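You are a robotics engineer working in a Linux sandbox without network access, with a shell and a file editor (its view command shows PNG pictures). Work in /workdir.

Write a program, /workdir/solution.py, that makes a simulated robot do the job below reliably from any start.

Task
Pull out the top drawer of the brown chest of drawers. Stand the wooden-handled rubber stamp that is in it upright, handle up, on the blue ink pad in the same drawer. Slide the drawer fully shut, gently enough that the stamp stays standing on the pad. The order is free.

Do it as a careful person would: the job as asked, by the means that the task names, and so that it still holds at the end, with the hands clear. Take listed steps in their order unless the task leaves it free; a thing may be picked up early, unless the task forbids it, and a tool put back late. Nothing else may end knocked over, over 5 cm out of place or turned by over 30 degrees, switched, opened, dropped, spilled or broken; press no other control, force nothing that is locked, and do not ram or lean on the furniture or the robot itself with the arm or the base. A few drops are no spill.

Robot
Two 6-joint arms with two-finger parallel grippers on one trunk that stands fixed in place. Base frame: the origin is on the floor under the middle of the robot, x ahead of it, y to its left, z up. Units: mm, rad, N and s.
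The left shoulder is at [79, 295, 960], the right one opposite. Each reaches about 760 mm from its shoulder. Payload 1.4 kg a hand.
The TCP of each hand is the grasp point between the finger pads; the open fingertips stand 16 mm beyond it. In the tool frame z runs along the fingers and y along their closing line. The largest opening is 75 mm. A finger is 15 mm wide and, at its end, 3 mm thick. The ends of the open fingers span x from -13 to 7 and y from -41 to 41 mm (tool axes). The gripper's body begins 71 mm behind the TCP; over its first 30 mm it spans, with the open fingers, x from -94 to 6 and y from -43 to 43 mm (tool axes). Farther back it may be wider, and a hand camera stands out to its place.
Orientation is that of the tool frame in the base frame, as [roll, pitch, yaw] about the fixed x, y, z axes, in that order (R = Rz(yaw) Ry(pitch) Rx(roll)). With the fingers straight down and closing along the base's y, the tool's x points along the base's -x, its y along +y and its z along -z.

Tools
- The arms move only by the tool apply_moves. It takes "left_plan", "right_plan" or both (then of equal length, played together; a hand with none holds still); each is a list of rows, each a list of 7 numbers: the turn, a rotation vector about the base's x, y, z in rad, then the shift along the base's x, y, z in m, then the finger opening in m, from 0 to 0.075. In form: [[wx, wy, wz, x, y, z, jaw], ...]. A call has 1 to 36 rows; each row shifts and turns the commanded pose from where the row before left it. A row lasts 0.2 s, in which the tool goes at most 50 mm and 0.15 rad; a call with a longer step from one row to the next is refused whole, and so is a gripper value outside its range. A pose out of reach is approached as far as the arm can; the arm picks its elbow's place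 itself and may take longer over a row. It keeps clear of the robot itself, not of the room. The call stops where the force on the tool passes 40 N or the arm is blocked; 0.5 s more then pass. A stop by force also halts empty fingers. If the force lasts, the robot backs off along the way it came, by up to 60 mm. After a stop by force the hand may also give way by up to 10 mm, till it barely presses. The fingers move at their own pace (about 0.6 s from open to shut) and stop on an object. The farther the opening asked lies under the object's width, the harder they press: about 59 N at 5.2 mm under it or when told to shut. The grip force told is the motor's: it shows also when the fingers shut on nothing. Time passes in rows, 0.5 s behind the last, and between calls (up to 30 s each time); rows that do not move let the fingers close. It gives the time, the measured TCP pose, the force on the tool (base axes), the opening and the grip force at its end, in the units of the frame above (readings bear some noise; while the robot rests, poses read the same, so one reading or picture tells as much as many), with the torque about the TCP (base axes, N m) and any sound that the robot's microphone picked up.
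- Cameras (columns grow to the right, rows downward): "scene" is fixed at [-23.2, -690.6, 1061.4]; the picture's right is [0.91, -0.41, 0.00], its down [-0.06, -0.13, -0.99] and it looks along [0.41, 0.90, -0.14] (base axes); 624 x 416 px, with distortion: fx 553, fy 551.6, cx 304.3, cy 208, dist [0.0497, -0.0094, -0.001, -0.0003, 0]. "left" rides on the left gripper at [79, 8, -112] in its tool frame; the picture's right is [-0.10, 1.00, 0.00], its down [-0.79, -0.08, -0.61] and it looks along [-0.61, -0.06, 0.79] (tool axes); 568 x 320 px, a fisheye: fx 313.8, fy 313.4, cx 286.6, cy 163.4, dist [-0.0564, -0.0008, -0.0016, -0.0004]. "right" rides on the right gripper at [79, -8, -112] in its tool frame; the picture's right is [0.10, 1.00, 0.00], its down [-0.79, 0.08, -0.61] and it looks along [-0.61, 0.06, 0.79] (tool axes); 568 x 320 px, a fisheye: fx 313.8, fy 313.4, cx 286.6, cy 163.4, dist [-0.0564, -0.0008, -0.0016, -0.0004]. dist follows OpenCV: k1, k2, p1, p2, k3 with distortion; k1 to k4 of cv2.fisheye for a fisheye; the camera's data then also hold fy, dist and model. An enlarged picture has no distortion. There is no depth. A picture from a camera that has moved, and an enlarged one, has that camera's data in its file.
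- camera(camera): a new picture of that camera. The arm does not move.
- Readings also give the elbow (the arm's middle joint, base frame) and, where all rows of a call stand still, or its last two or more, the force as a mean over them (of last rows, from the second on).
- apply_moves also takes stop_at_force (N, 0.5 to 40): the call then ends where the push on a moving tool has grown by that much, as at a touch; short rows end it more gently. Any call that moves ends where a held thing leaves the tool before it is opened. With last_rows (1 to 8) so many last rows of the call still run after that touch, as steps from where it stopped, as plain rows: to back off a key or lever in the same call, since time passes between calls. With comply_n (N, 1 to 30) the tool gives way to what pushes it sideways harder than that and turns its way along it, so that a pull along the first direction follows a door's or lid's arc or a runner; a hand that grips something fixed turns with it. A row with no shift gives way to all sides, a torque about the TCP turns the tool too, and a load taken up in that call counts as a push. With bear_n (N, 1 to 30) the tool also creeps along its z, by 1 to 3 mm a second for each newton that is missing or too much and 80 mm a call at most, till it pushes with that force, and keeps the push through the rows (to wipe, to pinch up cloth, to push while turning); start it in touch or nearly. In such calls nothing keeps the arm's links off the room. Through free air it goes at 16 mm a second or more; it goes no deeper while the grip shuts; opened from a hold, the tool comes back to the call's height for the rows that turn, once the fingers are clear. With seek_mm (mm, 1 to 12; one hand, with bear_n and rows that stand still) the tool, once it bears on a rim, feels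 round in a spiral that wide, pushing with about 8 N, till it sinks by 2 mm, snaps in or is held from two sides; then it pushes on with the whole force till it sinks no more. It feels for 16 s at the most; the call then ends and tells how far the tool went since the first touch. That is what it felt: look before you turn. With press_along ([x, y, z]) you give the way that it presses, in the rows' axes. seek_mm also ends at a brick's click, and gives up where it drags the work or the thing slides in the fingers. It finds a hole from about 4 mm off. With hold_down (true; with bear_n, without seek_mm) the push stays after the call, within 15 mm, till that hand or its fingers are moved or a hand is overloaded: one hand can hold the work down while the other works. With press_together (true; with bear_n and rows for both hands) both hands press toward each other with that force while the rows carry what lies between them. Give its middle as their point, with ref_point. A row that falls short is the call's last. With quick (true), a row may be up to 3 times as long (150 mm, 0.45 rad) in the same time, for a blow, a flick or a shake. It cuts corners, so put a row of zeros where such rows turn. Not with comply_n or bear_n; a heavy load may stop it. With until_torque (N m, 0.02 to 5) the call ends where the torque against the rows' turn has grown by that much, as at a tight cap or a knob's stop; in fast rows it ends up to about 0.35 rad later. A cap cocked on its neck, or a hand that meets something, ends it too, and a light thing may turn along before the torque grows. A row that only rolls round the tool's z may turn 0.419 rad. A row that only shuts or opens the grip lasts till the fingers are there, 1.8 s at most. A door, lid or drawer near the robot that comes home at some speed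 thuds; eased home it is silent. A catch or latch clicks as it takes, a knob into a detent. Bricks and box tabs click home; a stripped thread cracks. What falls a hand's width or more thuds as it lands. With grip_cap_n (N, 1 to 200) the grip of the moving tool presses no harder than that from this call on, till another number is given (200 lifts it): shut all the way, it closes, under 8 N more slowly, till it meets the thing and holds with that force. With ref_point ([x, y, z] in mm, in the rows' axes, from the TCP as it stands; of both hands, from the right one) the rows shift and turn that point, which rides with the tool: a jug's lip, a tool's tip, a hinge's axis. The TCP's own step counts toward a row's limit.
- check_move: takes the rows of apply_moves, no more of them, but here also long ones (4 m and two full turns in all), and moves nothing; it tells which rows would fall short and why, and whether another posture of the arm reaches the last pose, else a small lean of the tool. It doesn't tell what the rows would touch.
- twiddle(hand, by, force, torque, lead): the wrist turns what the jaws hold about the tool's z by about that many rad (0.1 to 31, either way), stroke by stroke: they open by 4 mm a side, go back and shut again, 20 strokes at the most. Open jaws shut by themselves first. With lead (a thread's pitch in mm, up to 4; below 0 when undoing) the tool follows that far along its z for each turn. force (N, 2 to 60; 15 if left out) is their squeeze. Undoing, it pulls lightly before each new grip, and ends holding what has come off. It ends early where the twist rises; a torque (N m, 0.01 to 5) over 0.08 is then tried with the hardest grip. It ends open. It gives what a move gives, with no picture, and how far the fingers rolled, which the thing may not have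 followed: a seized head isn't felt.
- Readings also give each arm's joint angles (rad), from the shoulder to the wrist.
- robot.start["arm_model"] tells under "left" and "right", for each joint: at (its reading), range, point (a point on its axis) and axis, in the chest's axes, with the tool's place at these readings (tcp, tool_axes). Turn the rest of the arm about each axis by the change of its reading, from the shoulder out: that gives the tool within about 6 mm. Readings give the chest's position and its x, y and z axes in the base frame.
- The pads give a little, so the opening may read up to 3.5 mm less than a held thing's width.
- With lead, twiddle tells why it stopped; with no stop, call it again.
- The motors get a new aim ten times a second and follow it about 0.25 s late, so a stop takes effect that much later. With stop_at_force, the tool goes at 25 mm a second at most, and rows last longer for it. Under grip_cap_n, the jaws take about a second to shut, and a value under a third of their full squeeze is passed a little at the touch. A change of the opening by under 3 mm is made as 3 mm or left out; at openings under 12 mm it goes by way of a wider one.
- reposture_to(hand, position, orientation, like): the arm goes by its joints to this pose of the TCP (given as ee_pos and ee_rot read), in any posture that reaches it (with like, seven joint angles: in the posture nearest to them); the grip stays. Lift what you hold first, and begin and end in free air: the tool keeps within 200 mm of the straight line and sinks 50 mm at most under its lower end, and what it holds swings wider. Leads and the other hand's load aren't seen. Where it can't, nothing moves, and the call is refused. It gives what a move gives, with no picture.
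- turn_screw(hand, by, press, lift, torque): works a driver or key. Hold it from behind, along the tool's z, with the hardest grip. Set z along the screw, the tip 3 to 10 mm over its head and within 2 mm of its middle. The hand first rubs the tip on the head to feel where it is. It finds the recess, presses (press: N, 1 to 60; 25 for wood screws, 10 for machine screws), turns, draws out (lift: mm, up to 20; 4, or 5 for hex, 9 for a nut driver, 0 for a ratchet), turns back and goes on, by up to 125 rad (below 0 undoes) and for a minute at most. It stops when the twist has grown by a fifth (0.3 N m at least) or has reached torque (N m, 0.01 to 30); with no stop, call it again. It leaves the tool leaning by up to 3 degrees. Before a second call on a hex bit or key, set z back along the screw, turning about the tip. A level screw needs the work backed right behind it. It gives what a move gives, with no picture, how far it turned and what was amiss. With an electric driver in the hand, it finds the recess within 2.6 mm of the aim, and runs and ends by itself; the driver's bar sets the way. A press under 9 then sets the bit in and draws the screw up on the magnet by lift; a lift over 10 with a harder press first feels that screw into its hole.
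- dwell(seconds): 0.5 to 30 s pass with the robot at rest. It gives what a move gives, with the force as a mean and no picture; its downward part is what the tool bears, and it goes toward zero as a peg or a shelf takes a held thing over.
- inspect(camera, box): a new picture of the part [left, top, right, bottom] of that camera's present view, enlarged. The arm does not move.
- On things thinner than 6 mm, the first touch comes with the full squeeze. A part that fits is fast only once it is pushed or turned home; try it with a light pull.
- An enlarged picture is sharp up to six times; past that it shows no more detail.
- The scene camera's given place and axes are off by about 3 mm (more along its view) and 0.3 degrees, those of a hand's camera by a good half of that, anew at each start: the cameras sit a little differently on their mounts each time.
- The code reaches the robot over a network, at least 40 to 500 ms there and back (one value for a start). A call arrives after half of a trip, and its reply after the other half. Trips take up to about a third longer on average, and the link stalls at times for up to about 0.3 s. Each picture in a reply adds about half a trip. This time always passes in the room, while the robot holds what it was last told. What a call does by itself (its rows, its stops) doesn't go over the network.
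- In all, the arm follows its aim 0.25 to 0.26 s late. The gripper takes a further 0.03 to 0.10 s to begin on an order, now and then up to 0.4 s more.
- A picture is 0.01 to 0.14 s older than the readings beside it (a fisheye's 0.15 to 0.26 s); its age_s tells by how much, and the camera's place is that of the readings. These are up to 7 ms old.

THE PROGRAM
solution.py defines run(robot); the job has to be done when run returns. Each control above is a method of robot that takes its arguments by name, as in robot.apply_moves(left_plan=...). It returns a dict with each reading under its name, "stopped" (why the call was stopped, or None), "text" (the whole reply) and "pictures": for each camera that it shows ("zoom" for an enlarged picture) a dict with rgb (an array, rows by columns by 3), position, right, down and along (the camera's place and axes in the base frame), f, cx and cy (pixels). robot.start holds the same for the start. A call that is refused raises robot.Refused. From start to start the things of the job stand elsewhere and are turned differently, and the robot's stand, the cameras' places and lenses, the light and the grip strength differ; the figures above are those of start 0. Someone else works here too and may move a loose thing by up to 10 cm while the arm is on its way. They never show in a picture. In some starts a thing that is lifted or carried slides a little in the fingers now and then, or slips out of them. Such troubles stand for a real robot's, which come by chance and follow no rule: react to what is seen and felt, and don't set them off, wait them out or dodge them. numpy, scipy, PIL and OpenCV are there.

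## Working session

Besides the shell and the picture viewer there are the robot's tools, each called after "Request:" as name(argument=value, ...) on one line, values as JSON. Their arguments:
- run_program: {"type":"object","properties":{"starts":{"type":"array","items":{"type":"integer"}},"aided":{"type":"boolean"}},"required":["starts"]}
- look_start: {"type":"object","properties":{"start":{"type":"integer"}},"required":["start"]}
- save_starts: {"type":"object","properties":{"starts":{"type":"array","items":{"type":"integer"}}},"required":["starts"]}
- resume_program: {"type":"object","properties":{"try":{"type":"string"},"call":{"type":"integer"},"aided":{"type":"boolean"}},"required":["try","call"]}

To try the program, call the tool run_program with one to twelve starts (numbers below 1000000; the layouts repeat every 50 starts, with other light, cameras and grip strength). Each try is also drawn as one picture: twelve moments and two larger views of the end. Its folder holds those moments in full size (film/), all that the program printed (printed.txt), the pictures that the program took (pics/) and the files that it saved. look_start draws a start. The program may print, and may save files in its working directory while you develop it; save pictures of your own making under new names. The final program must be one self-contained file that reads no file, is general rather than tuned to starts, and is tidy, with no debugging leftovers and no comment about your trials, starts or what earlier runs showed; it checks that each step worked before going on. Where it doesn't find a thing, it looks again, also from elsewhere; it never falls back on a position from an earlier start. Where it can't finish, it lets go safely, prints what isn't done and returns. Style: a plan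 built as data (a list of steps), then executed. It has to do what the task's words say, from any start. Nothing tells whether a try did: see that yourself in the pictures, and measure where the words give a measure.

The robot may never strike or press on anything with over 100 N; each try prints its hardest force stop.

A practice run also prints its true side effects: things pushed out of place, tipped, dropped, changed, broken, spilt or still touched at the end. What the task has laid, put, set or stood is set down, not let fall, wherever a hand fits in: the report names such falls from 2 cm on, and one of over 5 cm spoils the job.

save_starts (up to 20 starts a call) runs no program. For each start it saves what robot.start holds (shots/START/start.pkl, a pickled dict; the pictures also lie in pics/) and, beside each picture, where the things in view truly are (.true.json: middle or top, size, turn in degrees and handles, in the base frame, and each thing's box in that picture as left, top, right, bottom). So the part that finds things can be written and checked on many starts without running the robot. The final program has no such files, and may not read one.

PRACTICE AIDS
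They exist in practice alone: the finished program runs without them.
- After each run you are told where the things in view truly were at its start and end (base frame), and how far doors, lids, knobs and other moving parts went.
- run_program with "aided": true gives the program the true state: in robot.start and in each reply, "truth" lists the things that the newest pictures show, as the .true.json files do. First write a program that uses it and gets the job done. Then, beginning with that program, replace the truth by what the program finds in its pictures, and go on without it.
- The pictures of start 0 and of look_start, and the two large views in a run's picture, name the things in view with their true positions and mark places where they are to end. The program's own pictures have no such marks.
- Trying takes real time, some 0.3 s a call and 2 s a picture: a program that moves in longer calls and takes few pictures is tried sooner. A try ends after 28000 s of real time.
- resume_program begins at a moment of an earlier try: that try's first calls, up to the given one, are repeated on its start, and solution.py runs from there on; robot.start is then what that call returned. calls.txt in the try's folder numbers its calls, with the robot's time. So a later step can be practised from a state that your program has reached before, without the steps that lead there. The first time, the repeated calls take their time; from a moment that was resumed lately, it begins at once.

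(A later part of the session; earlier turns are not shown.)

```bash
cd /workdir; cat dev/p1_core.py; cat dev/build.sh dev/final.sh
```

```text
"""Open the top drawer, stand the rubber stamp on the ink pad in it and shut the drawer again.

Lengths are in mm and angles in rad. The chest's frame has its origin on the floor, midway under
the top knobs of the shut drawer, with u into the chest, v to the left and z up.
"""
from collections import Counter
from contextlib import suppress
from dataclasses import dataclass, replace
from functools import cache
from itertools import combinations, permutations, product

import cv2
import numpy as np
from scipy.optimize import least_squares, minimize
from scipy.sparse.csgraph import shortest_path
from scipy.spatial.transform import Rotation


class Trouble(Exception):
    """A step did not do what it should."""


# ---------------------------------------------------------------- geometry

UP = np.array([0.0, 0.0, 1.0])


def turn(axis, angle):
    """Rotation matrices about axis 0, 1 or 2, for an angle or an array of them."""
    i, j = (axis + 1) % 3, (axis + 2) % 3
    rot = np.zeros(np.shape(angle) + (3, 3))
    rot[..., axis, axis] = 1
    rot[..., i, i] = rot[..., j, j] = np.cos(angle)
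    rot[..., j, i], rot[..., i, j] = np.sin(angle), -np.sin(angle)
    return rot


def attitudes(yaws, tilts, leans=(0,)):
    """Tool orientations for all these degrees of yaw, forward tilt and sideways lean."""
    yaw, tilt, lean = np.radians(list(product(yaws, tilts, leans))).T
    return turn(2, yaw) @ turn(1, np.pi - tilt) @ turn(0, lean)


def rotvec(rot):
    return Rotation.from_matrix(rot).as_rotvec()


def rotmat(vector):
    return Rotation.from_rotvec(vector).as_matrix()


def spins(rots):
    """The rotation vectors that lead from each orientation to the next."""
    return rotvec(rots[1:] @ np.swapaxes(rots[:-1], 1, 2))


def norm(vectors):
    return np.linalg.norm(vectors, axis=-1)


def unit(vectors):
    return vectors / norm(vectors)[..., None]


def half_turns(angle):
    """The angle, less whole half turns."""
    return (angle + np.pi / 2) % np.pi - np.pi / 2


def box_gaps(points, boxes):
    """Distance of each point to the nearest box (x0, x1, y0, y1, z0, z1); below zero inside."""
    gaps = np.full(points.shape[:-1], np.inf)
    for box in np.array(boxes, float).reshape(-1, 6):
        over = np.maximum(box[::2] - points, points - box[1::2])
        gaps = np.minimum(gaps, norm(np.maximum(over, 0)) + np.minimum(over.max(-1), 0))
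    return gaps


# ---------------------------------------------------------------- the robot's build

SHOULDERS = {"left": np.array([60.0, 300, 960]), "right": np.array([60.0, -300, 960])}
OFFSET, UPPER_ARM, FOREARM, FOREARM_BEND, WRIST_LINK = 20.0, 264.0, 252.26, 1.3306, 74.0
TCP_TO_WRIST = np.array([-44.0, 0, -166.3])
FLANGE = turn(1, np.pi / 2)
JOINT_LOW = np.array([-2.0, -1.53, 0.43, -1.53, -1.4, -2.05])
JOINT_HIGH = np.array([2.0, 2.05, 3.05, 1.53, 1.4, 2.05])
JOINT_STIFFNESS = np.array([80, 80, 80, 11, 10, 10]) * 1e3
JOINT_LAG = np.array([3.2, 9, 7, 5, 6.5, 4.5]) / 1e3
PARKED = np.array([0, -0.6, 1.9, 1.35, 0, 0])
STAND = [(-200, 166, -433, 433, 795, 860), (-200, 60, -120, 120, 0, 795),
         (-110, 0, -80, 30, 860, 1800), (0, 125, 240, 360, 860, 1010),
         (0, 125, -360, -240, 860, 1010)]
OPEN = 75.0

# Balls (x, y, z, radius) that cover the tool. A finger's y counts from its inner face.
FINGER_BALLS = np.array([(4, 2, 13, 3), (-6, 2, 13, 3), (3, 3, 0, 4), (-19, 3, 0, 4),
                         (1, 6, -20, 7), (-18, 6, -20, 7), (-36, 6, -20, 7),
                         (-2, 10, -42, 11), (-32, 10, -42, 11), (-64, 10, -42, 11),
                         (-4, 12, -60, 14), (-32, 12, -60, 14), (-60, 12, -60, 14),
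                         (-88, 12, -60, 14)], float)
HAND_BALLS = np.array([(x, y, -83, 24) for x in (-80, -45, -10) for y in (-25, 25)]
                      + [(-44, 0, z, 35) for z in (-115, -150, -180)]
                      + [(10, 0, -120, 15), (35, 0, -120, 15), (58, 0, -120, 15),
                         (85, 0, -120, 29)], float)
ARM_RADIUS = 42.0


def linkage(hand, q):
    """TCP, tool orientation and points along the links for joint angles q."""
    swing, lift, elbow, pitch, side, roll = np.moveaxis(q, -1, 0)
    plane = turn(2, swing)
    fore = lift + elbow - np.pi / 2
    wrist_frame = plane @ turn(1, fore + pitch)
    shoulder = SHOULDERS[hand] + OFFSET * plane[..., 0]
    middle = shoulder + UPPER_ARM * (plane @ turn(1, lift))[..., 2]
    end = middle + FOREARM * (plane @ turn(1, fore + FOREARM_BEND))[..., 2]
    wrist = end + WRIST_LINK * wrist_frame[..., 0]
    rot = wrist_frame @ turn(2, side) @ turn(0, roll) @ FLANGE
    links = [shoulder + (middle - shoulder) * t for t in (0.7, 1)]
    links += [middle + (end - middle) * t for t in (0.25, 0.5, 0.75, 1)]
    links += [end + 40 * wrist_frame[..., 2], wrist + 62 * wrist_frame[..., 2]]
    return wrist - rot @ TCP_TO_WRIST, rot, np.stack(links, -2)


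def joints_for(hand, tcp, rot):
    """Joint angles for tool poses; NaN where the arm is too short."""
    x, y, z = np.moveaxis(tcp + rot @ TCP_TO_WRIST - SHOULDERS[hand], -1, 0)
    swing = np.arctan2(y, x)
    local = turn(2, -swing) @ rot @ FLANGE.T
    pitch = (np.arctan2(-local[..., 2, 0], local[..., 0, 0]) + np.pi / 2) % (2 * np.pi) - np.pi / 2
    out, up = np.hypot(x, y) - OFFSET - WRIST_LINK * np.cos(pitch), z + WRIST_LINK * np.sin(pitch)
    cosine = (out ** 2 + up ** 2 - UPPER_ARM ** 2 - FOREARM ** 2) / (2 * UPPER_ARM * FOREARM)
    bend = np.arccos(np.where(abs(cosine) <= 1, cosine, np.nan))
    lift = np.arctan2(out, up) - np.arctan2(FOREARM * np.sin(bend), UPPER_ARM + FOREARM * cosine)
    elbow = bend + np.pi / 2 - FOREARM_BEND
    return np.stack([swing, lift, elbow, pitch - lift - elbow + np.pi / 2,
                     np.arcsin(np.clip(local[..., 1, 0], -1, 1)),
                     np.arctan2(-local[..., 1, 2], local[..., 1, 1])], -1)


def joint_room(q):
    """How far the nearest joint is from its limit."""
    return np.nan_to_num(np.minimum(q - JOINT_LOW, JOINT_HIGH - q).min(-1), nan=-1)


def spare_reach(q):
    """By how much the elbow could still stretch the arm."""
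    return (UPPER_ARM + FOREARM) * (1 - np.cos((q[..., 2] - np.pi / 2 + FOREARM_BEND) / 2))


def arm_balls(hand, q, jaw):
    """Centres and radii of balls that cover the arm and its tool."""
    tcp, rot, links = linkage(hand, q)
    finger = FINGER_BALLS + [0, jaw / 2, 0, 0]
    tool = np.vstack([finger, finger * [1, -1, 1, 1], HAND_BALLS])
    centres = tcp[..., None, :] + tool[:, :3] @ np.swapaxes(rot, -1, -2)
    return (np.concatenate([centres, links], -2),
            np.r_[tool[:, 3], [ARM_RADIUS] * links.shape[-2]])


def springiness(hand, q, direction):
    """How far the joints (rad) and the TCP (mm) yield per newton along a direction."""
    nudged = linkage(hand, q[..., None, :] + 1e-4 * np.eye(6))[0]
    levers = (nudged - linkage(hand, q)[0][..., None, :]) @ direction / 1e-4
    return levers / JOINT_STIFFNESS, (levers ** 2 / JOINT_STIFFNESS).sum(-1)


# ---------------------------------------------------------------- the chest's build

KNOB_V, KNOB_ROWS, KNOB_SIZE = 201.0, (831.0, 632.0, 419.0, 191.0), 34.0
FACE_U, INNER_U, INNER_V, FLOOR_Z, TRAVEL = 25.0, 58.0, 335.0, 769.0, 343.0
CARCASS = [(12, 560, -405, 405, 926, 950), (25, 560, -400, 400, 0, 740),
           (25, 560, 350, 400, 0, 930), (25, 560, -400, -350, 0, 930)]
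SURROUNDINGS = [(35, 560, -405, 405, 950, 1040), (10, 560, -900, -465, 0, 1800)]
DRAWER = [(25, 43, -378, 378, 740, 925), (43, 58, -350, 350, 740, 895),
          (43, 500, 335, 350, 740, 895), (43, 500, -350, -335, 740, 895),
          (43, 500, -350, 350, 740, FLOOR_Z), (485, 500, -350, 350, 740, 925)]
CONTENTS = (INNER_U, 485, -INNER_V, INNER_V, FLOOR_Z, 852)
KNOBS = [(-8, 25, v - 17, v + 17, KNOB_ROWS[0] - 17, KNOB_ROWS[0] + 17) for v in (KNOB_V, -KNOB_V)]


@dataclass(frozen=True)
class Chest:
    """Where the chest stands and how far its top drawer is out."""
    x: float
    y: float
    yaw: float
    out: float = 0.0

    @property
    def axes(self):
        return turn(2, self.yaw)

    @property
    def inward(self):
        return self.axes[:, 0]

    def to_base(self, points):
        return np.asarray(points, float) @ self.axes.T + [self.x, self.y, 0]

    def from_base(self, points):
        return (points - np.array([self.x, self.y, 0])) @ self.axes

    def drawn_out(self, boxes):
        return [(u0 - self.out, u1 - self.out, *rest) for u0, u1, *rest in boxes]

    def obstacles(self):
        return CARCASS + SURROUNDINGS + self.drawn_out(DRAWER + KNOBS)

    def free_travel(self):
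        """How far the drawer can come out and still keep off the robot's stand."""
        front = [(FACE_U, v, 830) for v in np.linspace(-378, 378, 64)]
        front += [(-8, v + side, 830) for v in (KNOB_V, -KNOB_V) for side in (-17, 17)]
        outs = np.arange(TRAVEL + 1)
        points = self.to_base(front) - outs[:, None, None] * self.inward
        gaps = np.minimum.accumulate(box_gaps(points, STAND).min(1))
        return TRAVEL if gaps[-1] > 4 else outs[gaps > 14].max(initial=0)


# ---------------------------------------------------------------- moving an arm

def best_way(nodes, room):
    """The way from posture 0 to 1 that is short and roomy, and the least room on it."""
    def toll(rooms):
        return 1 + np.exp((48 - rooms) / 11)

    lengths = norm((nodes[:, None] - nodes) * [2, 2, 2, 1, 1, 0.7])
    costs, least = 0.3 + lengths * toll(np.maximum.outer(*[room(nodes)] * 2)), {}
    while True:
        before, way = shortest_path(costs, indices=1, return_predecessors=True)[1], [0]
        while way[-1] != 1:
            way.append(before[way[-1]])
        legs = set(zip(way, way[1:]))
        if legs <= set(least):
            return way, min(least[leg] for leg in legs)
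        for a, b in legs - set(least):
            rooms = room(np.linspace(nodes[a], nodes[b], int(20 * lengths[a, b]) + 3))
            costs[a, b] = costs[b, a] = 0.3 + lengths[a, b] * toll(rooms).mean()
            least[a, b] = least[b, a] = rooms.min()


class Arm:
    """One arm. `goal` is where its soft joints should be, `aim` where they were told to go."""

    def __init__(self, job, hand):
        self.job, self.hand, self.jaw = job, hand, OPEN
        self.goal = self.aim = self.joints
        self.camera = HandView(job.readings["pictures"][hand], *self.pose, OPEN)

    def read(self, name):
        return np.array(self.job.readings[f"{self.hand}_{name}"], float)

    @property
    def pose(self):
        return self.read("ee_pos"), Rotation.from_euler("xyz", self.read("ee_rot")).as_matrix()

    @property
    def joints(self):
        return joints_for(self.hand, *self.pose)

    @property
    def other(self):
        return next(arm for arm in self.job.arms if arm is not self)

    def clearance(self, q, boxes=None, jaw=None):
        """The least gap to the robot's stand and to boxes in the chest's frame."""
        centres, radii = arm_balls(self.hand, q, self.jaw if jaw is None else jaw)
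        gaps = box_gaps(centres, STAND)
        if self.job.chest:
            boxes = self.job.obstacles() if boxes is None else boxes
            gaps = np.minimum(gaps, box_gaps(self.job.chest.from_base(centres), boxes))
        return (gaps - radii).min(-1)

    def gap_to(self, q, other_q):
        """The least gap to the other arm."""
        centres, radii = arm_balls(self.hand, q, OPEN)
        gaps = np.full(centres.shape[:-1], np.inf)
        for centre, radius in zip(*arm_balls(self.other.hand, other_q, OPEN)):
            if radius > 20 or radius < 4:
                gaps = np.minimum(gaps, norm(centres - centre) - radius)
        return (gaps - radii).min(-1)

    def ease(self, tcp, rot, boxes=None, jaw=OPEN):
        """Spare room at tool poses, in mm; joints near their limits count as little room."""
        q = joints_for(self.hand, tcp, rot)
        ok, room = joint_room(q) > 0.03, np.full(q.shape[:-1], -np.inf)
        q = q[ok]
        room[ok] = np.min([250 * joint_room(q) - 12, spare_reach(q) - 5,
                           self.clearance(q, boxes, jaw), self.gap_to(q, PARKED) - 15], 0)
        return room

    def spaced(self, corners, step, spin=0.14):
        """Joint angles on straight lines through the corners, `step` mm and `spin` apart at most."""
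        path = [corners[0]]
        for here, there in zip(corners, corners[1:]):
            tcps, rots, _ = linkage(self.hand, np.linspace(here, there, 21))
            pace = max(norm(np.diff(tcps, axis=0)).max() / step, norm(spins(rots)).max() / spin)
            path += list(np.linspace(here, there, int(20 * pace) + 2)[1:])

    def command(self, aims, step=48, pause=0):
        """Take the aim through these joint angles. Raises Trouble if the arm is stopped."""
        aims = np.clip(aims, JOINT_LOW - 0.02, JOINT_HIGH + 0.02)
        if np.isnan(aims).any():
            raise Trouble(f"the {self.hand} arm does not reach that far")
        tcps, rots, _ = linkage(self.hand, self.spaced([self.aim, *aims], step))
        steps = np.c_[spins(rots), np.diff(tcps, axis=0) / 1e3].tolist() + [[0.0] * 6] * pause
        rows = [row + [self.jaw / 1e3] for row in steps]
        self.aim = aims[-1]
        for first in range(0, len(rows), 36):
            reply = self.job.call("apply_moves", **{f"{self.hand}_plan": rows[first:first + 36]})
            stop = reply["stopped"] or next((key for key in reply if "out of reach" in key), None)
            if stop:
                self.job.call("reposture_to", hand=self.hand, position=self.read("ee_pos").tolist(),
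                              orientation=self.read("ee_rot").tolist(),
                              like=self.read("joint angles").tolist())
                self.goal = self.aim = self.joints
                raise Trouble(f"the {self.hand} arm was stopped ({stop})")

    def trace(self, path):
        """Take the joints along a path, with the aim ahead of each by its friction."""
        sense, aims = np.clip((self.aim - self.joints) / JOINT_LAG, -1, 1), []
        for before, q in zip(path, path[1:]):
            sense = np.clip(sense + (q - before) / 0.002, -1, 1)
            aims.append(q + sense * JOINT_LAG)
        self.goal = path[-1]
        self.command(aims, pause=1)

    def roadmap(self, target):
        """Postures to pass through: the two ends, ways out of them, and random ones around."""
        ends, rng = np.array([self.joints, target]), self.job.rng
        tcps, rots, _ = linkage(self.hand, ends)
        exits = np.vstack([joints_for(self.hand, tcps + up * UP - back * rots[..., 2], rots)
                           for up, back in ((40, 0), (90, 0), (0, 50), (0, 100), (40, 40))])
        others = (rng.choice([*ends, ends.mean(0), PARKED], 500)
                  + rng.normal(size=(500, 6)) * rng.uniform(0.05, 0.45, (500, 1)))
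        others = others[joint_room(others) > 0.05]
        return np.vstack([ends, PARKED, exits[joint_room(exits) > 0.03],
                          others[self.clearance(others) > 25][:70]])

    def route(self, target):
        """Joint waypoints of a way to the target that is about as roomy as its ends, or more."""
        if np.isnan(target).any():
            raise Trouble(f"the {self.hand} arm does not reach that far")
        other_q = self.other.joints

        def room(q):
            return np.minimum(self.clearance(q), self.gap_to(q, other_q) - 15)

        for _ in range(4):
            nodes = self.roadmap(target)
            way, least = best_way(nodes, room)
            if least > min(15, *room(nodes[:2])) - 8:
                return [nodes[i] for i in way for _ in range(1 if i < 2 else 2)]
        raise Trouble(f"the {self.hand} arm has no clear way")

    def park(self, swing=0.0):
        parked = PARKED + swing * np.eye(6)[0]
        if abs(self.joints - parked).max() > 0.15:
            self.trace(self.spaced(self.route(parked), 32, 0.11))

    def travel(self, tcp, rot):
        """Go to a pose by any clear way, with the other arm parked."""
        self.other.park()
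        self.trace(self.spaced(self.route(joints_for(self.hand, tcp, rot)), 32, 0.11))

    def come_near(self, tcp, rot, least):
        """Go to a place behind this pose, farther than `least` if there is room. Gives the offset."""
        backs = -np.outer([least + 25, least + 12, least], rot[:, 2])
        back = backs[self.ease(tcp + backs, rot, jaw=self.jaw).clip(None, 20).argmax()]
        self.travel(tcp + back, rot)
        self.settle(3)
        return back

    def glide(self, tcps, rot=None, step=12):
        """Go straight through one or more points, turning evenly to `rot` on the way."""
        start, start_rot = self.pose
        tcps = np.vstack([start, tcps])
        spin = rotvec((linkage(self.hand, self.goal)[1] if rot is None else rot) @ start_rot.T)
        along = np.r_[0, np.cumsum(norm(np.diff(tcps, axis=0)) + 1e-6)]
        share = np.linspace(0, 1, int(max(along[-1] / step, norm(spin) / 0.08)) + 2)
        path = np.transpose([np.interp(share * along[-1], along, column) for column in tcps.T])
        self.trace(joints_for(self.hand, path, rotmat(share[:, None] * spin) @ start_rot))

    def settle(self, tolerance=2.0):
        """Lead the joints on until the tool rests at its goal."""
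        for _ in range(3):
            miss, lead = self.goal - self.joints, self.aim - self.joints
            distance = norm(linkage(self.hand, self.goal)[0] - self.pose[0])
            if distance < tolerance:
                return
            if distance > 25 or abs(lead).max() > 0.12:
                raise Trouble(f"something holds the {self.hand} hand back")
            lead = np.sign(miss) * np.maximum(JOINT_LAG, np.sign(miss) * lead)
            self.command([np.where(abs(miss) > 0.0015, self.goal + lead, self.aim)], pause=1)

    def relax(self):
        """Take the strain out of the joints, so that the tool stays put when it lets go."""
        self.command([self.joints], step=12)
        self.goal = self.joints

    def grip(self, jaw):
        """Move the fingers; gives the opening that they end at."""
        self.jaw = jaw
        self.command([self.aim], pause=1)
        return float(self.read("grip_width"))
cd /workdir/dev; cat p1_core.py p2_view.py p2a_chest.py p2b_things.py p3_job.py dbg1.py "$@" > ../solution.py; python -c "import ast;ast.parse(open('/workdir/solution.py').read())"
cd /workdir/dev; cat p1_core.py p2_view.py p2a_chest.py p2b_things.py p3_job.py > ../solution.py; python -c "import ast;ast.parse(open('/workdir/solution.py').read())"
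```

```bash
cd /workdir; sed -n 318,425p dev/p3_job.py; cat dev/show.py dev/dbg1.py dev/x10.py dev/plan.py dev/t61.py
```

```text
        return self.view

    def look(self, arm, stamp=None):
        return Sight(self.picture(arm), self.chest, stamp)

    def in_sight(self, camera, tcps, rots, points):
        """Which of the points a hand's camera would see from each of these tool poses."""
        chest, eyes = self.chest, tcps + rots @ camera.mount
        lines = (points - eyes[:, None]) @ chest.axes
        ranges = free_range(chest.from_base(eyes)[:, None], unit(lines), chest.obstacles())
        return camera.would_show(tcps, rots, points) & (ranges > norm(lines))

    def face(self, points, aims, distances, worth=1.0, steep=0.0):
        """Take a camera to where it sees the most points. Gives its arm and the points in sight."""
        rots = attitudes(range(-135, 136, 15), (-35, -20, -5, 10, 25, 40))
        lines, options = np.outer(distances, [-0.34, 0, 0.94]), []
        for arm in self.arms:
            tcps = aims[:, None, None] - np.einsum("rij,dj->dri", rots, lines + arm.camera.mount)
            poses = np.broadcast_to(rots, tcps.shape + (3,))
            ok = arm.ease(tcps, poses) > 20
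            tcps, poses = tcps[ok], poses[ok]
            shown = self.in_sight(arm.camera, tcps, poses, points)
            effort = abs(joints_for(arm.hand, tcps, poses) - arm.joints).max(-1)
            spans = tcps + poses @ arm.camera.mount - points.mean(0)
            merit = ((shown * worth).mean(-1) * (1 - 0.08 * effort + 0.01 * self.whim(len(tcps)))
                     * (300 * abs(spans[:, 2]) / norm(spans) ** 2) ** steep)
            options += zip(merit, [arm] * len(merit), tcps, poses, shown)
        if not options:
            raise Trouble("no hand can look there")
        _, arm, tcp, rot, shown = max(options, key=lambda option: option[0])
        arm.jaw = OPEN
        arm.travel(tcp, rot)
        return arm, shown

    def look_closely(self, place):
        middle = np.r_[place[:2], (place[2] + FLOOR_Z) / 2]
        ring = middle + 75 * turn(2, np.arange(12) * np.pi / 6)[..., 0]
        points = np.vstack([ring, (ring + middle) / 2, (ring + 2 * place) / 3])
        return self.look(self.face(points, points[:24:2], (220, 280, 340), steep=0.25)[0])

    def resting(self, stamp):
        """The stamp's pose made level, on the pad if it is over it and else on the drawer's floor."""
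        return STAMP.at_rest(stamp, PAD_HEIGHT * over_felt(stamp, self.pad))

    def survey(self):
        """Look over the drawer from one place after another, and closely at whatever is spotted."""
        chest = self.chest
        cells = chest.to_base([(u - chest.out, v, FLOOR_Z + 20) for v in range(-315, 316, 35)
                               for u in range(80, int(chest.out) + 110, 35)])
        worth, hints, found, tapes = np.ones(len(cells)), {PAD: [], STAMP: []}, {}, []
        self.stamp = self.pad = None

        def scan(sight):
            place = sight.tape_measure()
            if place is not None:
                tapes.append((norm(place - sight.view.place), *place))
                self.tape = np.array(min(tapes)[1:])
            return sight.everything()

        for count in range(7):
            arm, shown = self.face(cells, cells[::7], (300, 380), worth)
            worth = worth * np.where(shown, 0.1, 1)
            for thing, fit in scan(self.look(arm)).items():
                hints[thing] = sorted(hints[thing] + [fit], key=lambda fit: fit.quality)
            for thing in (PAD, STAMP):
                if count and hints[thing] and thing not in found:
                    fits = scan(self.look_closely(hints[thing].pop().pose.place))
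                    if thing in fits and fits[thing].quality > 0.75 - 0.04 * count:
                        found[thing] = fits[thing].pose
                        if PAD in fits and fits[PAD].quality > 0.8:
                            found[PAD] = fits[PAD].pose
            if len(found) == 2:
                self.pad = PAD.at_rest(found[PAD])
                self.stamp = self.resting(found[STAMP])
                return
        raise Trouble(f"the {(PAD if STAMP in found else STAMP).name} is nowhere in sight")

    # ------------------------------------------------------------ planning the stamp's moves

    def grasp_room(self, arm, stamp, grasps):
        """Spare room for taking or leaving the stamp with each of these grasps."""
        tcps, rots = tool_for(stamp, grasps)
        boxes, room = self.obstacles_inside(), np.full(len(tcps), 30.0)
        for shift in (0, (CARRY_Z - stamp.place[2]) * UP, -BACK_OFF * rots[..., 2]):
            ok = room > NEEDED_ROOMS[-1]
            room[ok] = np.minimum(room[ok], arm.ease((tcps + shift)[ok], rots[ok], boxes, GRASP_JAW))
        return room

    def grasps(self, arm, stamp):
        """The grasps that this arm has for the stamp in this pose, and the room for each."""
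        grasps = Pose(np.array([-3.0, 0, 2 if stamp.upright else 8]), GRASP_TURNS)
        room = self.grasp_room(arm, stamp, grasps)
        ok = room > max(room.max() - 30, NEEDED_ROOMS[-1])
        return replace(grasps, rot=grasps.rot[ok]), room[ok]

    def takes(self, arm):
        """The grasps with which this arm can take the stamp, their room and their drawbacks."""
        stamp = self.stamp
        if self.held:
            grasp = self.held.grasp
            return replace(grasp, rot=grasp.rot[None]), np.array([30.0]), np.zeros(1)
        grasps, room = self.grasps(arm, stamp)
        tcps, rots = tool_for(stamp, grasps)
        handle = stamp.carry(np.outer((0, -20, -45), UP))
        hidden = 1 - self.in_sight(arm.camera, tcps, rots, handle).mean(-1)
        effort = abs(joints_for(arm.hand, tcps, rots) - arm.joints).max(-1)
        slant, lean = np.degrees(np.arccos(-grasps.rot[:, 2, 2])), abs(grasps.rot[:, 1, 2])
        return grasps, room, (25 * hidden + 2 * effort + 0.15 * slant + 0.3 * (slant - 35).clip(0)
import sys,re
a,b=int(sys.argv[2]),int(sys.argv[3]); n=0; last=None
for l in open(f'/workdir/runs/{sys.argv[1]}/out.txt'):
    m=re.match(r'  (\d+) ',l)
    if m: n=int(m.group(1))
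    if not a<=n<=b or l.startswith(('STEP','peeked')): continue
    l=re.sub(r'np.float64|array|\s+(?=[\]\s])','',l.rstrip()); l=re.sub(r'(camera|reposture_to) \S+',r'\1',l); l=re.sub(r"\('top ches', [-\d.]+, ''\),? ?",'',l)
    l=l.replace('trace/','').replace('/action','').replace("'",'')
    if len(sys.argv)>4 and m and 'camera' not in l and 'stopped' not in l and 'grip' not in l: continue
    print(l[:170])


import builtins, pickle, time, traceback, inspect
np.set_printoptions(precision=1, suppress=True, linewidth=170)
_out = open('out.txt', 'w')
def print(*a, **k):
    builtins.print(*a, file=_out, flush=True)
    if str(a[0]).startswith(('Could', 'Not', 'The', 'Trace', 'RESULT')): builtins.print(*a)
LOG = []
_call = Job.call
def call(self, name, **kw):
    r = _call(self, name, **kw)
    tag = '/'.join([f.function for f in inspect.stack()[1:9] if f.function != 'g'][:5])
    LOG.append((tag, r, dict(hand=[h for h in SHOULDERS if h + '_plan' in kw], chest=self.chest and (self.chest.x, self.chest.y, self.chest.yaw, self.chest.out),
        stamp=self.stamp and (self.stamp.place, self.stamp.rot), pad=self.pad and (self.pad.place, self.pad.rot), tape=self.tape, held=self.held and (self.held.grasp.place, self.held.grasp.rot))))
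    if name == 'apply_moves':
        a = [a for a in self.arms if a.hand + '_plan' in kw][0]
        g = linkage(a.hand, a.goal)
        print(f"  {len(LOG)} t={r['clock']:.0f} {a.hand[0]} {'/'.join(tag.split('/')[1:4])} n={len(kw[a.hand + '_plan'])} at", a.pose[0], 'off', a.pose[0] - g[0], 'F', a.read('force'), 'w', a.read('grip_width'), r['stopped'] or '', [(k, r[k]) for k in r if 'reach' in k or 'sound' in k or 'hear' in k] or '')
    else:
        print(f"  {len(LOG)} {name} {tag}", [(t['name'][:8], t.get('now', t['centre']), t.get('tilt', '')) for t in r.get('truth', []) if t['name'] in ('top chest drawer', 'size stamp', 'ink pad')] or '')
    return r
Job.call = call
def _traced(step):
    def action(job):
        print('STEP', step.what); step.action(job); c = job.chest
        print('STATE', np.round([c.x, c.y, np.degrees(c.yaw), c.out], 1), *[(c.from_base(p.place), round(np.degrees(p.yaw))) for p in (job.stamp, job.pad) if p], job.tape is not None and c.from_base(job.tape))
    return replace(step, action=action)
PLAN = [_traced(s) for s in PLAN]; STAMP_STEPS = PLAN[2:7]
def _wrap(cls, name, show):
    f = getattr(cls, name)
    def g(self, *a, **k):
        r = f(self, *a, **k); show(self, r, *a); return r
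    setattr(cls, name, g)
_q = lambda f: f'm{f.match:.2f} s{f.shown:.2f} o{f.oddity:.1f}'
_wrap(Job, 'best_hold', lambda j, r, *a: r[0] and print('hold', r[0].kind, r[0].arm.hand, j.chest.from_base(r[0].tcp), r[0].rot[:, 2], r[1]))
_wrap(Job, 'best_move', lambda j, m: print('move', m.arm.hand, 'pad' if on_pad(m.goal) else 'floor', 'z', tool_for(j.stamp, m.grasp)[1][:, 2], tool_for(m.goal, m.grasp)[1][:, 2], j.chest.from_base(m.goal.place), round(np.degrees(half_turns(m.goal.yaw - j.pad.yaw)))))
_wrap(Sight, 'follow', lambda s, f, thing, guess, reach: print('follow', thing.name, _q(f), f.pose.place - guess.place))
_wrap(Sight, 'in_hand', lambda s, f, guess: print('held', _q(f), f.pose.place - guess.place, np.degrees(rotvec(f.pose.rot @ guess.rot.T) @ s.view.rot)))
_wrap(Sight, 'everything', lambda s, r: print('seen', {k.name: _q(f) for k, f in r.items()}))
_wrap(Job, 'peek_at_pad', lambda j, r: print('peeked'))
_wrap(Job, 'slide', lambda j, r, *a: a[2] == 0 and print('force', round(r, 1), round(j.chest.out, 1)))
_cs = PLAN[6].action
def _sole(job):
    print('RESULT', job.pad.own(job.stamp.place)[:2], round((abs(job.pad.own(job.stamp.carry(SOLE))[:, :2]) - FELT_SIZE / 2).max(), 1)); _cs(job)
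PLAN[6] = replace(PLAN[6], action=_sole); STAMP_STEPS = PLAN[2:7]
_run = run
def run(robot):
    try:
        _run(robot)
    except Exception:
        print(traceback.format_exc())
    finally:
        pickle.dump(LOG, open('log.pkl', 'wb'))


_slide = Job.slide
def slide(self, hold, origin, distance, force):
    self.slides = getattr(self, 'slides', 0) + 1
    if self.slides == 3:
        hold.arm.relax(); hold.arm.grip(OPEN)
        _slide(self, hold, origin, distance, force)
        raise Trouble('test: hold dropped')
    return _slide(self, hold, origin, distance, force)
Job.slide = slide
_wrap(Job, 'locate_drawer', lambda j, r: print('The drawer is at', round(j.chest.out)))
import pickle,time,sys,json,glob
src=''.join(open('/workdir/dev/'+f).read() for f in ('p1_core.py','p2_view.py','p2a_chest.py','p2b_things.py','p3_job.py'))
exec(src)
np.set_printoptions(precision=1,suppress=True,linewidth=170)
LAY={int(k):v for k,v in json.load(open('/workdir/dev/layouts2.json')).items() if k!='done'}
class R: pass
START=pickle.load(open('/workdir/shots/0/start.pkl','rb'))
def make(i,out=None):
    L=LAY[i]; c,s,p,t=L['chest'],L['size stamp'],L['ink pad'],L['tape measure']
    r=R(); r.start=dict(START)
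    for h in SHOULDERS:
        tcp,rot,_=linkage(h,PARKED)
    job=Job(r); ch=Chest(c[0],c[1],np.radians(c[2])); job.chest=ch=replace(ch,out=out or ch.free_travel())
    for h in SHOULDERS:
        tcp,rot,_=linkage(h,PARKED); r.start[h+'_ee_pos']=tcp; r.start[h+'_ee_rot']=Rotation.from_matrix(rot).as_euler('xyz')
    job.stamp=Pose(ch.to_base([s[0]-ch.out,s[1],835]),turn(2,np.radians(s[2]+c[2])))
    Rp=turn(2,np.radians(p[2]+c[2])); job.pad=Pose(ch.to_base([p[0]-ch.out,p[1],FLOOR_Z+PAD_HEIGHT])+Rp@[0,-36,0],Rp)
    job.tape=ch.to_base([t[0]-ch.out,t[1],805])
    return job
from plan import *
for x,y,a in ((535,0,0),(535,-50,0),(535,-100,0),(585,0,0),(592,0,0),(585,-50,0),(585,-100,0),(635,0,0),(641,0,0),(635,-50,0),(635,-100,0),(635,100,0),(685,-50,0),(590,-590,-45),(590,-96,-45)):
    j=make(0); j.chest=Chest(x,y,np.radians(a),0); row=[]; t=time.time(); T=j.chest.free_travel()
    for k in range(4):
        h,r=j.best_hold(T)
        if h is None or r<j.chest.out+20: break
        row.append((h.kind,h.arm.hand[0],int(j.chest.from_base(h.tcp)[1]),round(h.drawback),round(r))); j.chest=replace(j.chest,out=r if r==TRAVEL else r-8)
    print(x,y,row,round(time.time()-t,1))
```

```bash
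cd /workdir; ls runs | tail -12; python dev/show.py 038_start87 0 200 | cut -c1-220 | head -120
```

```text
036_start5
037_start177
037_start25
037_start37
037_start41
037_start42
037_start52
038_start104
038_start133
038_start37
038_start87
038_start91
 1 t=4 l park/knob_views n=7 at [ 223.7 301.1 1069.1] off [-1.9 1.1 0.5] F [ 1.8 -0.6 4.3] w 75.0
 2 t=7 r park/knob_views n=12 at [ 224.9 -299.1 1068.9] off [-0.7 0.9 0.3] F [0.9 1.9 1.2] w 75.0
 3 camera []
 4 camera []
 5 camera []
STATE [684.7 -68.3 -2.2 0.] False
The drawer is at 0
hold knob left [ 2. 201. 829.] [ 1. -0. -0.3] 285.8333333333333
 6 t=16 l travel/come_near n=21 at [621.2 136.1 850.] off [-1.2 0.8 0.3] F [-5.7 3.3 2.6] w 75.0
 7 camera []
 8 t=20 l glide/take_drawer n=13 at [684.8 141.9 867.6] off [-10. -0.3 4.] F [-21.8 2.8 8.3] w 75.0
 9 t=22 l glide/take_drawer n=3 at [682.4 142. 858.2] off [-0.4 -0.6 -0.2] F [-0.3 -0.3 1.7] w 75.0
 10 t=23 l grip/take_drawer/move_drawer n=2 at [682.8 146.6 857.5] off [-0. 4. -0.9] F [ 0.1 -0.6 2.7] w 34.1
 11 t=26 l slide/slide/move_drawer n=12 at [637.2 145.4 857.2] off [-45.6 2.8 -1.2] F [15.1 -4.4 0.] w 34.1
 12 t=29 l slide/slide/move_drawer n=9 at [590.1 145.1 855.9] off [-92.7 2.5 -2.5] F [14.3 -4.3 0.3] w 34.1
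 13 t=31 l relax/slide/move_drawer n=5 at [591. 146.6 857.4] off [-91.8 4. -1.] F [-0.9 1.7 -0.2] w 34.1
 14 t=32 l grip/slide/move_drawer n=2 at [590.7 145.8 857.3] off [-0.3 -0.8 -0.1] F [-0.5 0.4 -0.2] w 74.6
 15 t=36 l slide/slide/move_drawer n=15 at [506.9 155.2 806.5] off [-84.1 8.6 -50.9] F [ 3.9 -0.7 -3.6] w 74.6
Could not pull out the top drawer: test: hold dropped.
 16 t=37 l relax/let_go/run n=1 at [506.6 155.3 805.7] off [-84.4 8.7 -51.7] F [1. 1.3 0.6] w 74.6
 17 t=38 l grip/release/let_go n=2 at [506.6 155.3 805.7] off [0. 0. 0.] F [ 0.2 1.2 -1.1] w 74.6
 18 t=41 l glide/release n=7 at [459.3 158.1 823.5] off [-2.5 0.7 -4.3] F [ 3.6 -1.2 -1.6] w 74.6
 19 t=46 l park/withdraw n=21 at [ 224.4 298.8 1068.6] off [-1.2 -1.2 -0.] F [ 0.7 0. -3.2] w 74.6
 20 camera []
 21 camera []
 22 camera []
The drawer is at 93
hold knob right [ 2. 201. 829.] [ 1. -0. -0.3] 301.3333333333333
 23 t=56 r travel/come_near n=29 at [529.3 137.6 851.7] off [-0.2 -1.2 2.] F [-4. -6.2 0.9] w 75.0
 24 camera []
Could not pull out the top drawer: the right arm does not reach that far.
 25 t=57 r relax/let_go/run n=1 at [529.8 137.2 852.2] off [nan nan nan] F [0.5 0.5 1.1] w 75.0
 26 t=59 r grip/release/let_go n=2 at [529.8 137.2 852.2] off [ 0. 0. -0.] F [ 0.5 -0.5 -0.6] w 75.0
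 27 t=61 r glide/release n=7 at [480.7 137.5 859.5] off [-1.1 -1.6 -6.5] F [ 2.8 4.4 -1.7] w 75.0
 28 t=67 r park/withdraw n=24 at [ 224.9 -299.5 1068.6] off [-0.7 0.5 -0.] F [1.7 1.3 3.7] w 75.0
 29 camera []
 30 camera []
 31 camera []
The drawer is at 93
hold knob right [ 2. 201. 829.] [ 1. -0. -0.3] 301.3333333333333
 32 t=76 r travel/come_near n=26 at [528.2 138.5 848.2] off [-1.3 -0.3 -1.5] F [-2.4 -4.2 0.8] w 75.0
 33 camera []
Could not pull out the top drawer: the right arm does not reach that far.
 34 t=77 r relax/let_go/run n=1 at [528.9 138.3 848.5] off [nan nan nan] F [-0.4 0. 0.1] w 75.0
 35 t=79 r grip/release/let_go n=2 at [528.9 138.3 848.5] off [ 0. -0. -0.] F [ 0.1 -1.2 1.] w 75.0
 36 t=81 r glide/release n=7 at [479.9 139.8 857.] off [-1. -0.5 -5.5] F [ 4.4 5.6 -1.7] w 75.0
 37 t=87 r park/withdraw n=25 at [ 224.8 -299.2 1069.7] off [-0.8 0.8 1.1] F [1.6 1. 1.8] w 75.0
 38 camera []
 39 camera []
 40 camera []
The drawer is at 93
hold knob right [ 2. 201. 829.] [ 1. -0. -0.3] 301.3333333333333
 41 t=96 r travel/come_near n=26 at [528.7 138.7 851.4] off [-0.8 -0.1 1.7] F [-2.6 -5.5 1.2] w 75.0
 42 camera []
Could not pull out the top drawer: the right arm does not reach that far.
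 43 t=98 r relax/let_go/run n=1 at [529.1 138.4 851.7] off [nan nan nan] F [-0.6 -1.8 0.1] w 75.0
 44 t=99 r grip/release/let_go n=2 at [529.2 138.4 851.7] off [0.1 0. 0.] F [-1.1 -1.7 -1.] w 75.0
 45 t=101 r glide/release n=7 at [481. 139.2 859.9] off [-0.2 -1. -5.8] F [ 3.1 5.5 -2.] w 75.0
 46 t=107 r park/withdraw n=24 at [ 224.7 -298.8 1069.5] off [-0.9 1.2 0.9] F [1.3 1.2 1.9] w 75.0
 47 camera []
 48 camera []
 49 camera []
The drawer is at 93
hold knob right [ 2. 201. 829.] [ 1. -0. -0.3] 301.3333333333333
 50 t=116 r travel/come_near n=27 at [528.9 138.2 852.1] off [-0.6 -0.6 2.4] F [-1.3 -4.1 0.2] w 75.0
 51 camera []
Could not pull out the top drawer: the right arm does not reach that far.
 52 t=118 r relax/let_go/run n=1 at [529.6 137.8 852.3] off [nan nan nan] F [ 2.7 2.8 -0.4] w 75.0
 53 t=119 r grip/release/let_go n=2 at [529.6 137.9 852.1] off [ 0. 0.1 -0.2] F [2.2 2. 0.] w 75.0
 54 t=121 r glide/release n=7 at [481.5 138.2 860.1] off [-0.1 -1.6 -5.9] F [ 3.9 5. -1.5] w 75.0
 55 t=127 r park/withdraw n=25 at [ 224.7 -300.1 1068.1] off [-0.9 -0.1 -0.5] F [0.6 2.2 0.8] w 75.0
 56 camera []
 57 camera []
 58 camera []
The drawer is at 93
hold knob right [ 2. 201. 829.] [ 1. -0. -0.3] 301.3333333333333
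 59 t=137 r travel/come_near n=28 at [529.3 138.3 851.] off [-0.2 -0.5 1.3] F [-2.2 -3. 2.3] w 75.0
 60 camera []
Could not pull out the top drawer: the right arm does not reach that far.
 61 t=138 r relax/let_go/run n=1 at [529.4 138.3 851.5] off [nan nan nan] F [ 1.8 3.2 -0.3] w 75.0
 62 t=140 r grip/release/let_go n=2 at [529.5 138.1 851.2] off [ 0.1 -0.2 -0.3] F [0.1 0.3 0.1] w 75.0
 63 t=142 r glide/release n=7 at [481.2 139.2 858.7] off [-0.2 -0.8 -6.1] F [ 3.2 4.5 -1.4] w 75.0
 64 t=148 r park/withdraw n=24 at [ 225.6 -300.3 1069.5] off [-0. -0.3 0.9] F [1. 0.6 3.1] w 75.0
Not done: pull out the top drawer; find the stamp and the ink pad; pick up the stamp; stand the stamp on the pad; see that the stamp stands on the pad; see that its sole 
```

```bash
cd /workdir; grep -n "Could\|^move\|^STATE\|^force\|^hold" runs/038_start37/out.txt | cut -c1-200; echo; grep -n "Could\|^move\|^STATE\|^force\|^hold" runs/038_start133/out.txt | cut -c1-200; for s in 91 104; do echo; grep -n "Could\|^force\|^hold" runs/038_start$s/out.txt | cut -c1-200; done
```

```text
7:STATE [683.  -67.6  -1.8   0. ] False
10:hold knob left [  2. 201. 829.] [ 1.  -0.  -0.3] 285.8333333333333
24:Could not pull out the top drawer: test: hold dropped.
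34:hold knob right [  2. 201. 829.] [ 1.  -0.  -0.3] 301.6666666666667
51:hold rim left [ 41.5  80.  892. ] [-0.  -0.3 -0.9] 343.0
63:force 21.9 330.3
65:force 22.8 337.0
67:force 22.7 350.5
69:force 23.2 359.9
71:force 24.9 361.4
75:STATE [683.  -67.6  -1.8 343. ] False
92:STATE [683.  -67.6  -1.8 343. ] (array([-134.2,  -98.1,  835. ]), 165) (array([-57. , 251.7, 782.5]), 45) [ -99.5 -214.2  805. ]
94:move left pad z [ 0.4 -0.7 -0.6] [ 0.7  0.3 -0.6] [-57.  251.7 848.5] 19
113:Could not pick up the stamp: the left arm does not reach that far.
133:STATE [683.  -67.6  -1.8 343. ] (array([-132. ,  -95.7,  835. ]), -16) (array([-68.7, 221.8, 782.5]), 45) [ -78.  -236.1  805. ]
135:move left pad z [ 0.3 -0.7 -0.6] [ 0.8 -0.2 -0.6] [-68.7 221.8 848.5] -10
146:Could not pick up the stamp: the left arm does not reach that far.
167:STATE [683.  -67.6  -1.8 343. ] (array([-128.5,  -95. ,  835. ]), -8) (array([-58.3, 224.5, 782.5]), -136) [ -63.6 -228.1  805. ]
169:move left pad z [ 0.3 -0.8 -0.5] [ 0.8 -0.3 -0.5] [-58.3 224.5 848.5] 0
183:STATE [683.  -67.6  -1.8 343. ] (array([-143.3, -103.1,  876.5]), -13) (array([-58.3, 224.5, 782.5]), -136) [ -63.6 -228.1  805. ]
185:move left pad z [ 0.3 -0.8 -0.5] [ 0.8 -0.2 -0.5] [-58.3 224.5 848.5] 0
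187:move left pad z [ 0.3 -0.8 -0.5] [ 0.8 -0.2 -0.5] [-58.3 224.5 848.5] 0
207:STATE [683.  -67.6  -1.8 343. ] (array([-58.3, 224.5, 848.5]), 44) (array([-58.3, 224.5, 782.5]), -136) [ -63.6 -228.1  805. ]
213:STATE [683.  -67.6  -1.8 343. ] (array([-34.8, 212.7, 848.5]), 46) (array([-48.8, 224.8, 782.5]), -135) [ -63.6 -228.1  805. ]
216:Could not see that its sole is within the felt: the stamp is too near the felt's edge.
219:move left pad z [ 0.8  0.4 -0.5] [ 0.8  0.4 -0.5] [-48.8 224.8 848.5] 0
245:STATE [683.  -67.6  -1.8 343. ] (array([-62.4, 217.8, 879.9]), 45) (array([-72.5, 229.4, 782.5]), -135) [ -63.6 -228.1  805. ]
247:move left pad z [ 0.8  0.4 -0.5] [ 0.7  0.6 -0.5] [-72.5 229.4 848.5] 10
249:move left pad z [ 0.8  0.4 -0.5] [ 0.7  0.6 -0.5] [-72.5 229.4 848.5] 10
268:STATE [683.  -67.6  -1.8 343. ] (array([-72.5, 229.4, 848.5]), 55) (array([-72.5, 229.4, 782.5]), -135) [ -63.6 -228.1  805. ]
274:STATE [683.  -67.6  -1.8 343. ] (array([-46.8, 227.7, 848.5]), 54) (array([-46.8, 222.5, 782.5]), -134) [ -63.6 -228.1  805. ]
277:STATE [683.  -67.6  -1.8 343. ] (array([-46.8, 227.7, 848.5]), 54) (array([-46.8, 222.5, 782.5]), -134) [ -63.6 -228.1  805. ]
280:hold rim right [  41.5 -160.   892. ] [-0. -0. -1.] 242.95833333333334
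292:hold face right [  9. -60. 830.] [ 1.  -0.  -0.3] 0.0
303:force -17.9 22.8
305:force -19.6 22.3
307:force -20.8 20.3
309:force -21.9 18.0
311:force -22.9 15.6
313:force -23.4 12.0
315:force -23.5 7.5
317:force -23.8 3.4
319:force -23.6 -1.8
321:force -24.1 -5.4
324:Could not slide the drawer shut: the right arm was stopped (stopped in row 4 (right hand): the force on the tool passed its limit at 40 N (the readings are from after the stop); the commanded pose
334:hold face left [  9. 120. 830.] [ 1.  -0.  -0.3] 0.0
339:force -14.1 8.0
343:STATE [683.  -67.6  -1.8   0. ] False
346:STATE [683.  -67.6  -1.8   0. ] False

7:STATE [592.5 -90.9 -44.4   0. ] False
10:hold knob left [  2. 201. 829.] [ 0.7 -0.7 -0.3] 232.0
22:Could not pull out the top drawer: test: hold dropped.
32:hold knob left [  2. 201. 829.] [ 0.7 -0.7 -0.3] 232.0
43:STATE [592.5 -90.9 -44.4 224.9] False
60:STATE [592.5 -90.9 -44.4 224.9] (array([   4.7, -186.9,  835. ]), 54) (array([ 44. ,  20.3, 782.5]), -76) [ -50.5 -257.   805. ]
62:move right pad z [ 0.2 -0.6 -0.7] [ 0.6 -0.4 -0.7] [ 34.   20.3 848.5] -10
77:STATE [592.5 -90.9 -44.4 224.9] (array([  20.2, -181.8,  869.7]), 53) (array([ 44. ,  20.3, 782.5]), -76) [ -50.5 -257.   805. ]
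79:Could not stand the stamp on the pad: no hand can take the stamp to the pad.
107:STATE [592.5 -90.9 -44.4 224.9] (array([  10.6, -184.9,  835. ]), 56) (array([ 49.7,  23.2, 782.5]), -76) [ -50.8 -252.6  805. ]
109:move right pad z [ 0.2 -0.8 -0.6] [ 0.6 -0.5 -0.6] [ 49.7  23.2 848.5] -10
125:STATE [592.5 -90.9 -44.4 224.9] (array([  19.2, -181.2,  870.6]), 55) (array([ 49.7,  23.2, 782.5]), -76) [ -50.8 -252.6  805. ]
127:move right pad z [ 0.2 -0.8 -0.6] [ 0.7 -0.4 -0.6] [ 39.7  23.2 848.5] -10
129:move right pad z [ 0.2 -0.8 -0.6] [ 0.7 -0.4 -0.6] [ 39.7  23.2 848.5] -10
145:STATE [592.5 -90.9 -44.4 224.9] (array([ 39.7,  23.2, 848.5]), 94) (array([ 49.7,  23.2, 782.5]), -76) [ -50.8 -252.6  805. ]
152:STATE [592.5 -90.9 -44.4 224.9] (array([ 37.4,  15.4, 848.5]), 94) (array([ 58.4,  26.4, 782.5]), -75) [ -50.8 -252.6  805. ]
155:Could not see that its sole is within the felt: the stamp is too near the felt's edge.
158:move right pad z [ 0.6 -0.5 -0.6] [ 0.6 -0.5 -0.6] [ 48.4  26.4 848.5] -10
175:STATE [592.5 -90.9 -44.4 224.9] (array([ 42.9,  23.5, 868.1]), 94) (array([ 63.4,  35.5, 782.5]), -75) [ -50.8 -252.6  805. ]
177:move right pad z [ 0.6 -0.5 -0.6] [ 0.6 -0.5 -0.6] [ 53.4  35.5 848.5] -10
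179:move right pad z [ 0.6 -0.5 -0.6] [ 0.6 -0.5 -0.6] [ 53.4  35.5 848.5] -10
194:STATE [592.5 -90.9 -44.4 224.9] (array([ 53.4,  35.5, 848.5]), 95) (array([ 63.4,  35.5, 782.5]), -75) [ -50.8 -252.6  805. ]
202:STATE [592.5 -90.9 -44.4 224.9] (array([ 45.4,  31.5, 848.5]), 97) (array([ 59.9,  29.7, 782.5]), -76) [ -50.8 -252.6  805. ]
205:STATE [592.5 -90.9 -44.4 224.9] (array([ 45.4,  31.5, 848.5]), 97) (array([ 59.9,  29.7, 782.5]), -76) [ -50.8 -252.6  805. ]
208:hold face left [  9. 120. 830.] [ 0.7 -0.7 -0.3] 0.0
217:force -16.7 22.3
219:force -17.9 20.5
221:force -19.1 18.7
223:force -20.2 16.6
225:force -21.1 13.9
227:force -21.3 10.0
229:force -21.5 5.6
231:force -21.8 1.9
233:force -21.8 -2.8
236:Could not slide the drawer shut: the left arm was stopped (stopped in row 4 (left hand): the force on the tool passed its limit at 40 N (the readings are from after the stop); the commanded pose i
246:hold face right [   9. -120.  830.] [ 0.7 -0.7 -0.3] 0.0
251:force -8.2 -3.5
253:force -9.1 -3.7
257:STATE [592.5 -90.9 -44.4   0. ] False
260:STATE [592.5 -90.9 -44.4   0. ] False

10:hold knob left [  2. 201. 829.] [ 1.  -0.  -0.3] 228.66666666666666
20:Could not pull out the top drawer: test: hold dropped.
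30:hold knob right [  2. 201. 829.] [ 1.  -0.  -0.3] 248.125
42:hold rim left [ 41.5  80.  892. ] [-0.  -0.3 -0.9] 343.0
51:force 13.8 330.2
53:force 14.8 336.9
55:force 15.0 347.4
57:force 16.9 348.1
136:hold rim right [ 41.5 -80.  892. ] [ 0.   0.3 -0.9] 185.79166666666669
150:hold face left [  9. 120. 830.] [ 1.  -0.  -0.3] 0.0
159:force -14.9 23.1
161:force -16.2 21.4
163:force -17.1 18.5
165:force -18.1 16.1
167:force -18.7 12.7
169:force -19.1 8.6
171:force -19.2 3.8
173:force -18.9 -1.8
175:force -19.0 -6.5
177:force -19.5 -7.6

10:hold knob right [  2. 201. 829.] [ 0.7 -0.7 -0.3] 343.0
22:Could not pull out the top drawer: test: hold dropped.
32:hold knob right [  2. 201. 829.] [ 0.7 -0.6 -0.4] 343.0
44:force 15.2 334.4
46:force 16.1 337.5
48:force 16.5 342.1
50:force 16.8 347.0
52:force 17.5 350.7
54:force 19.3 351.3
124:Could not see that its sole is within the felt: the stamp is too near the felt's edge.
171:hold face right [  9. 120. 830.] [ 0.7 -0.7 -0.3] 0.0
184:force -15.8 19.1
186:force -16.5 15.9
188:force -17.1 12.2
190:force -17.7 8.5
192:force -18.6 8.2
```

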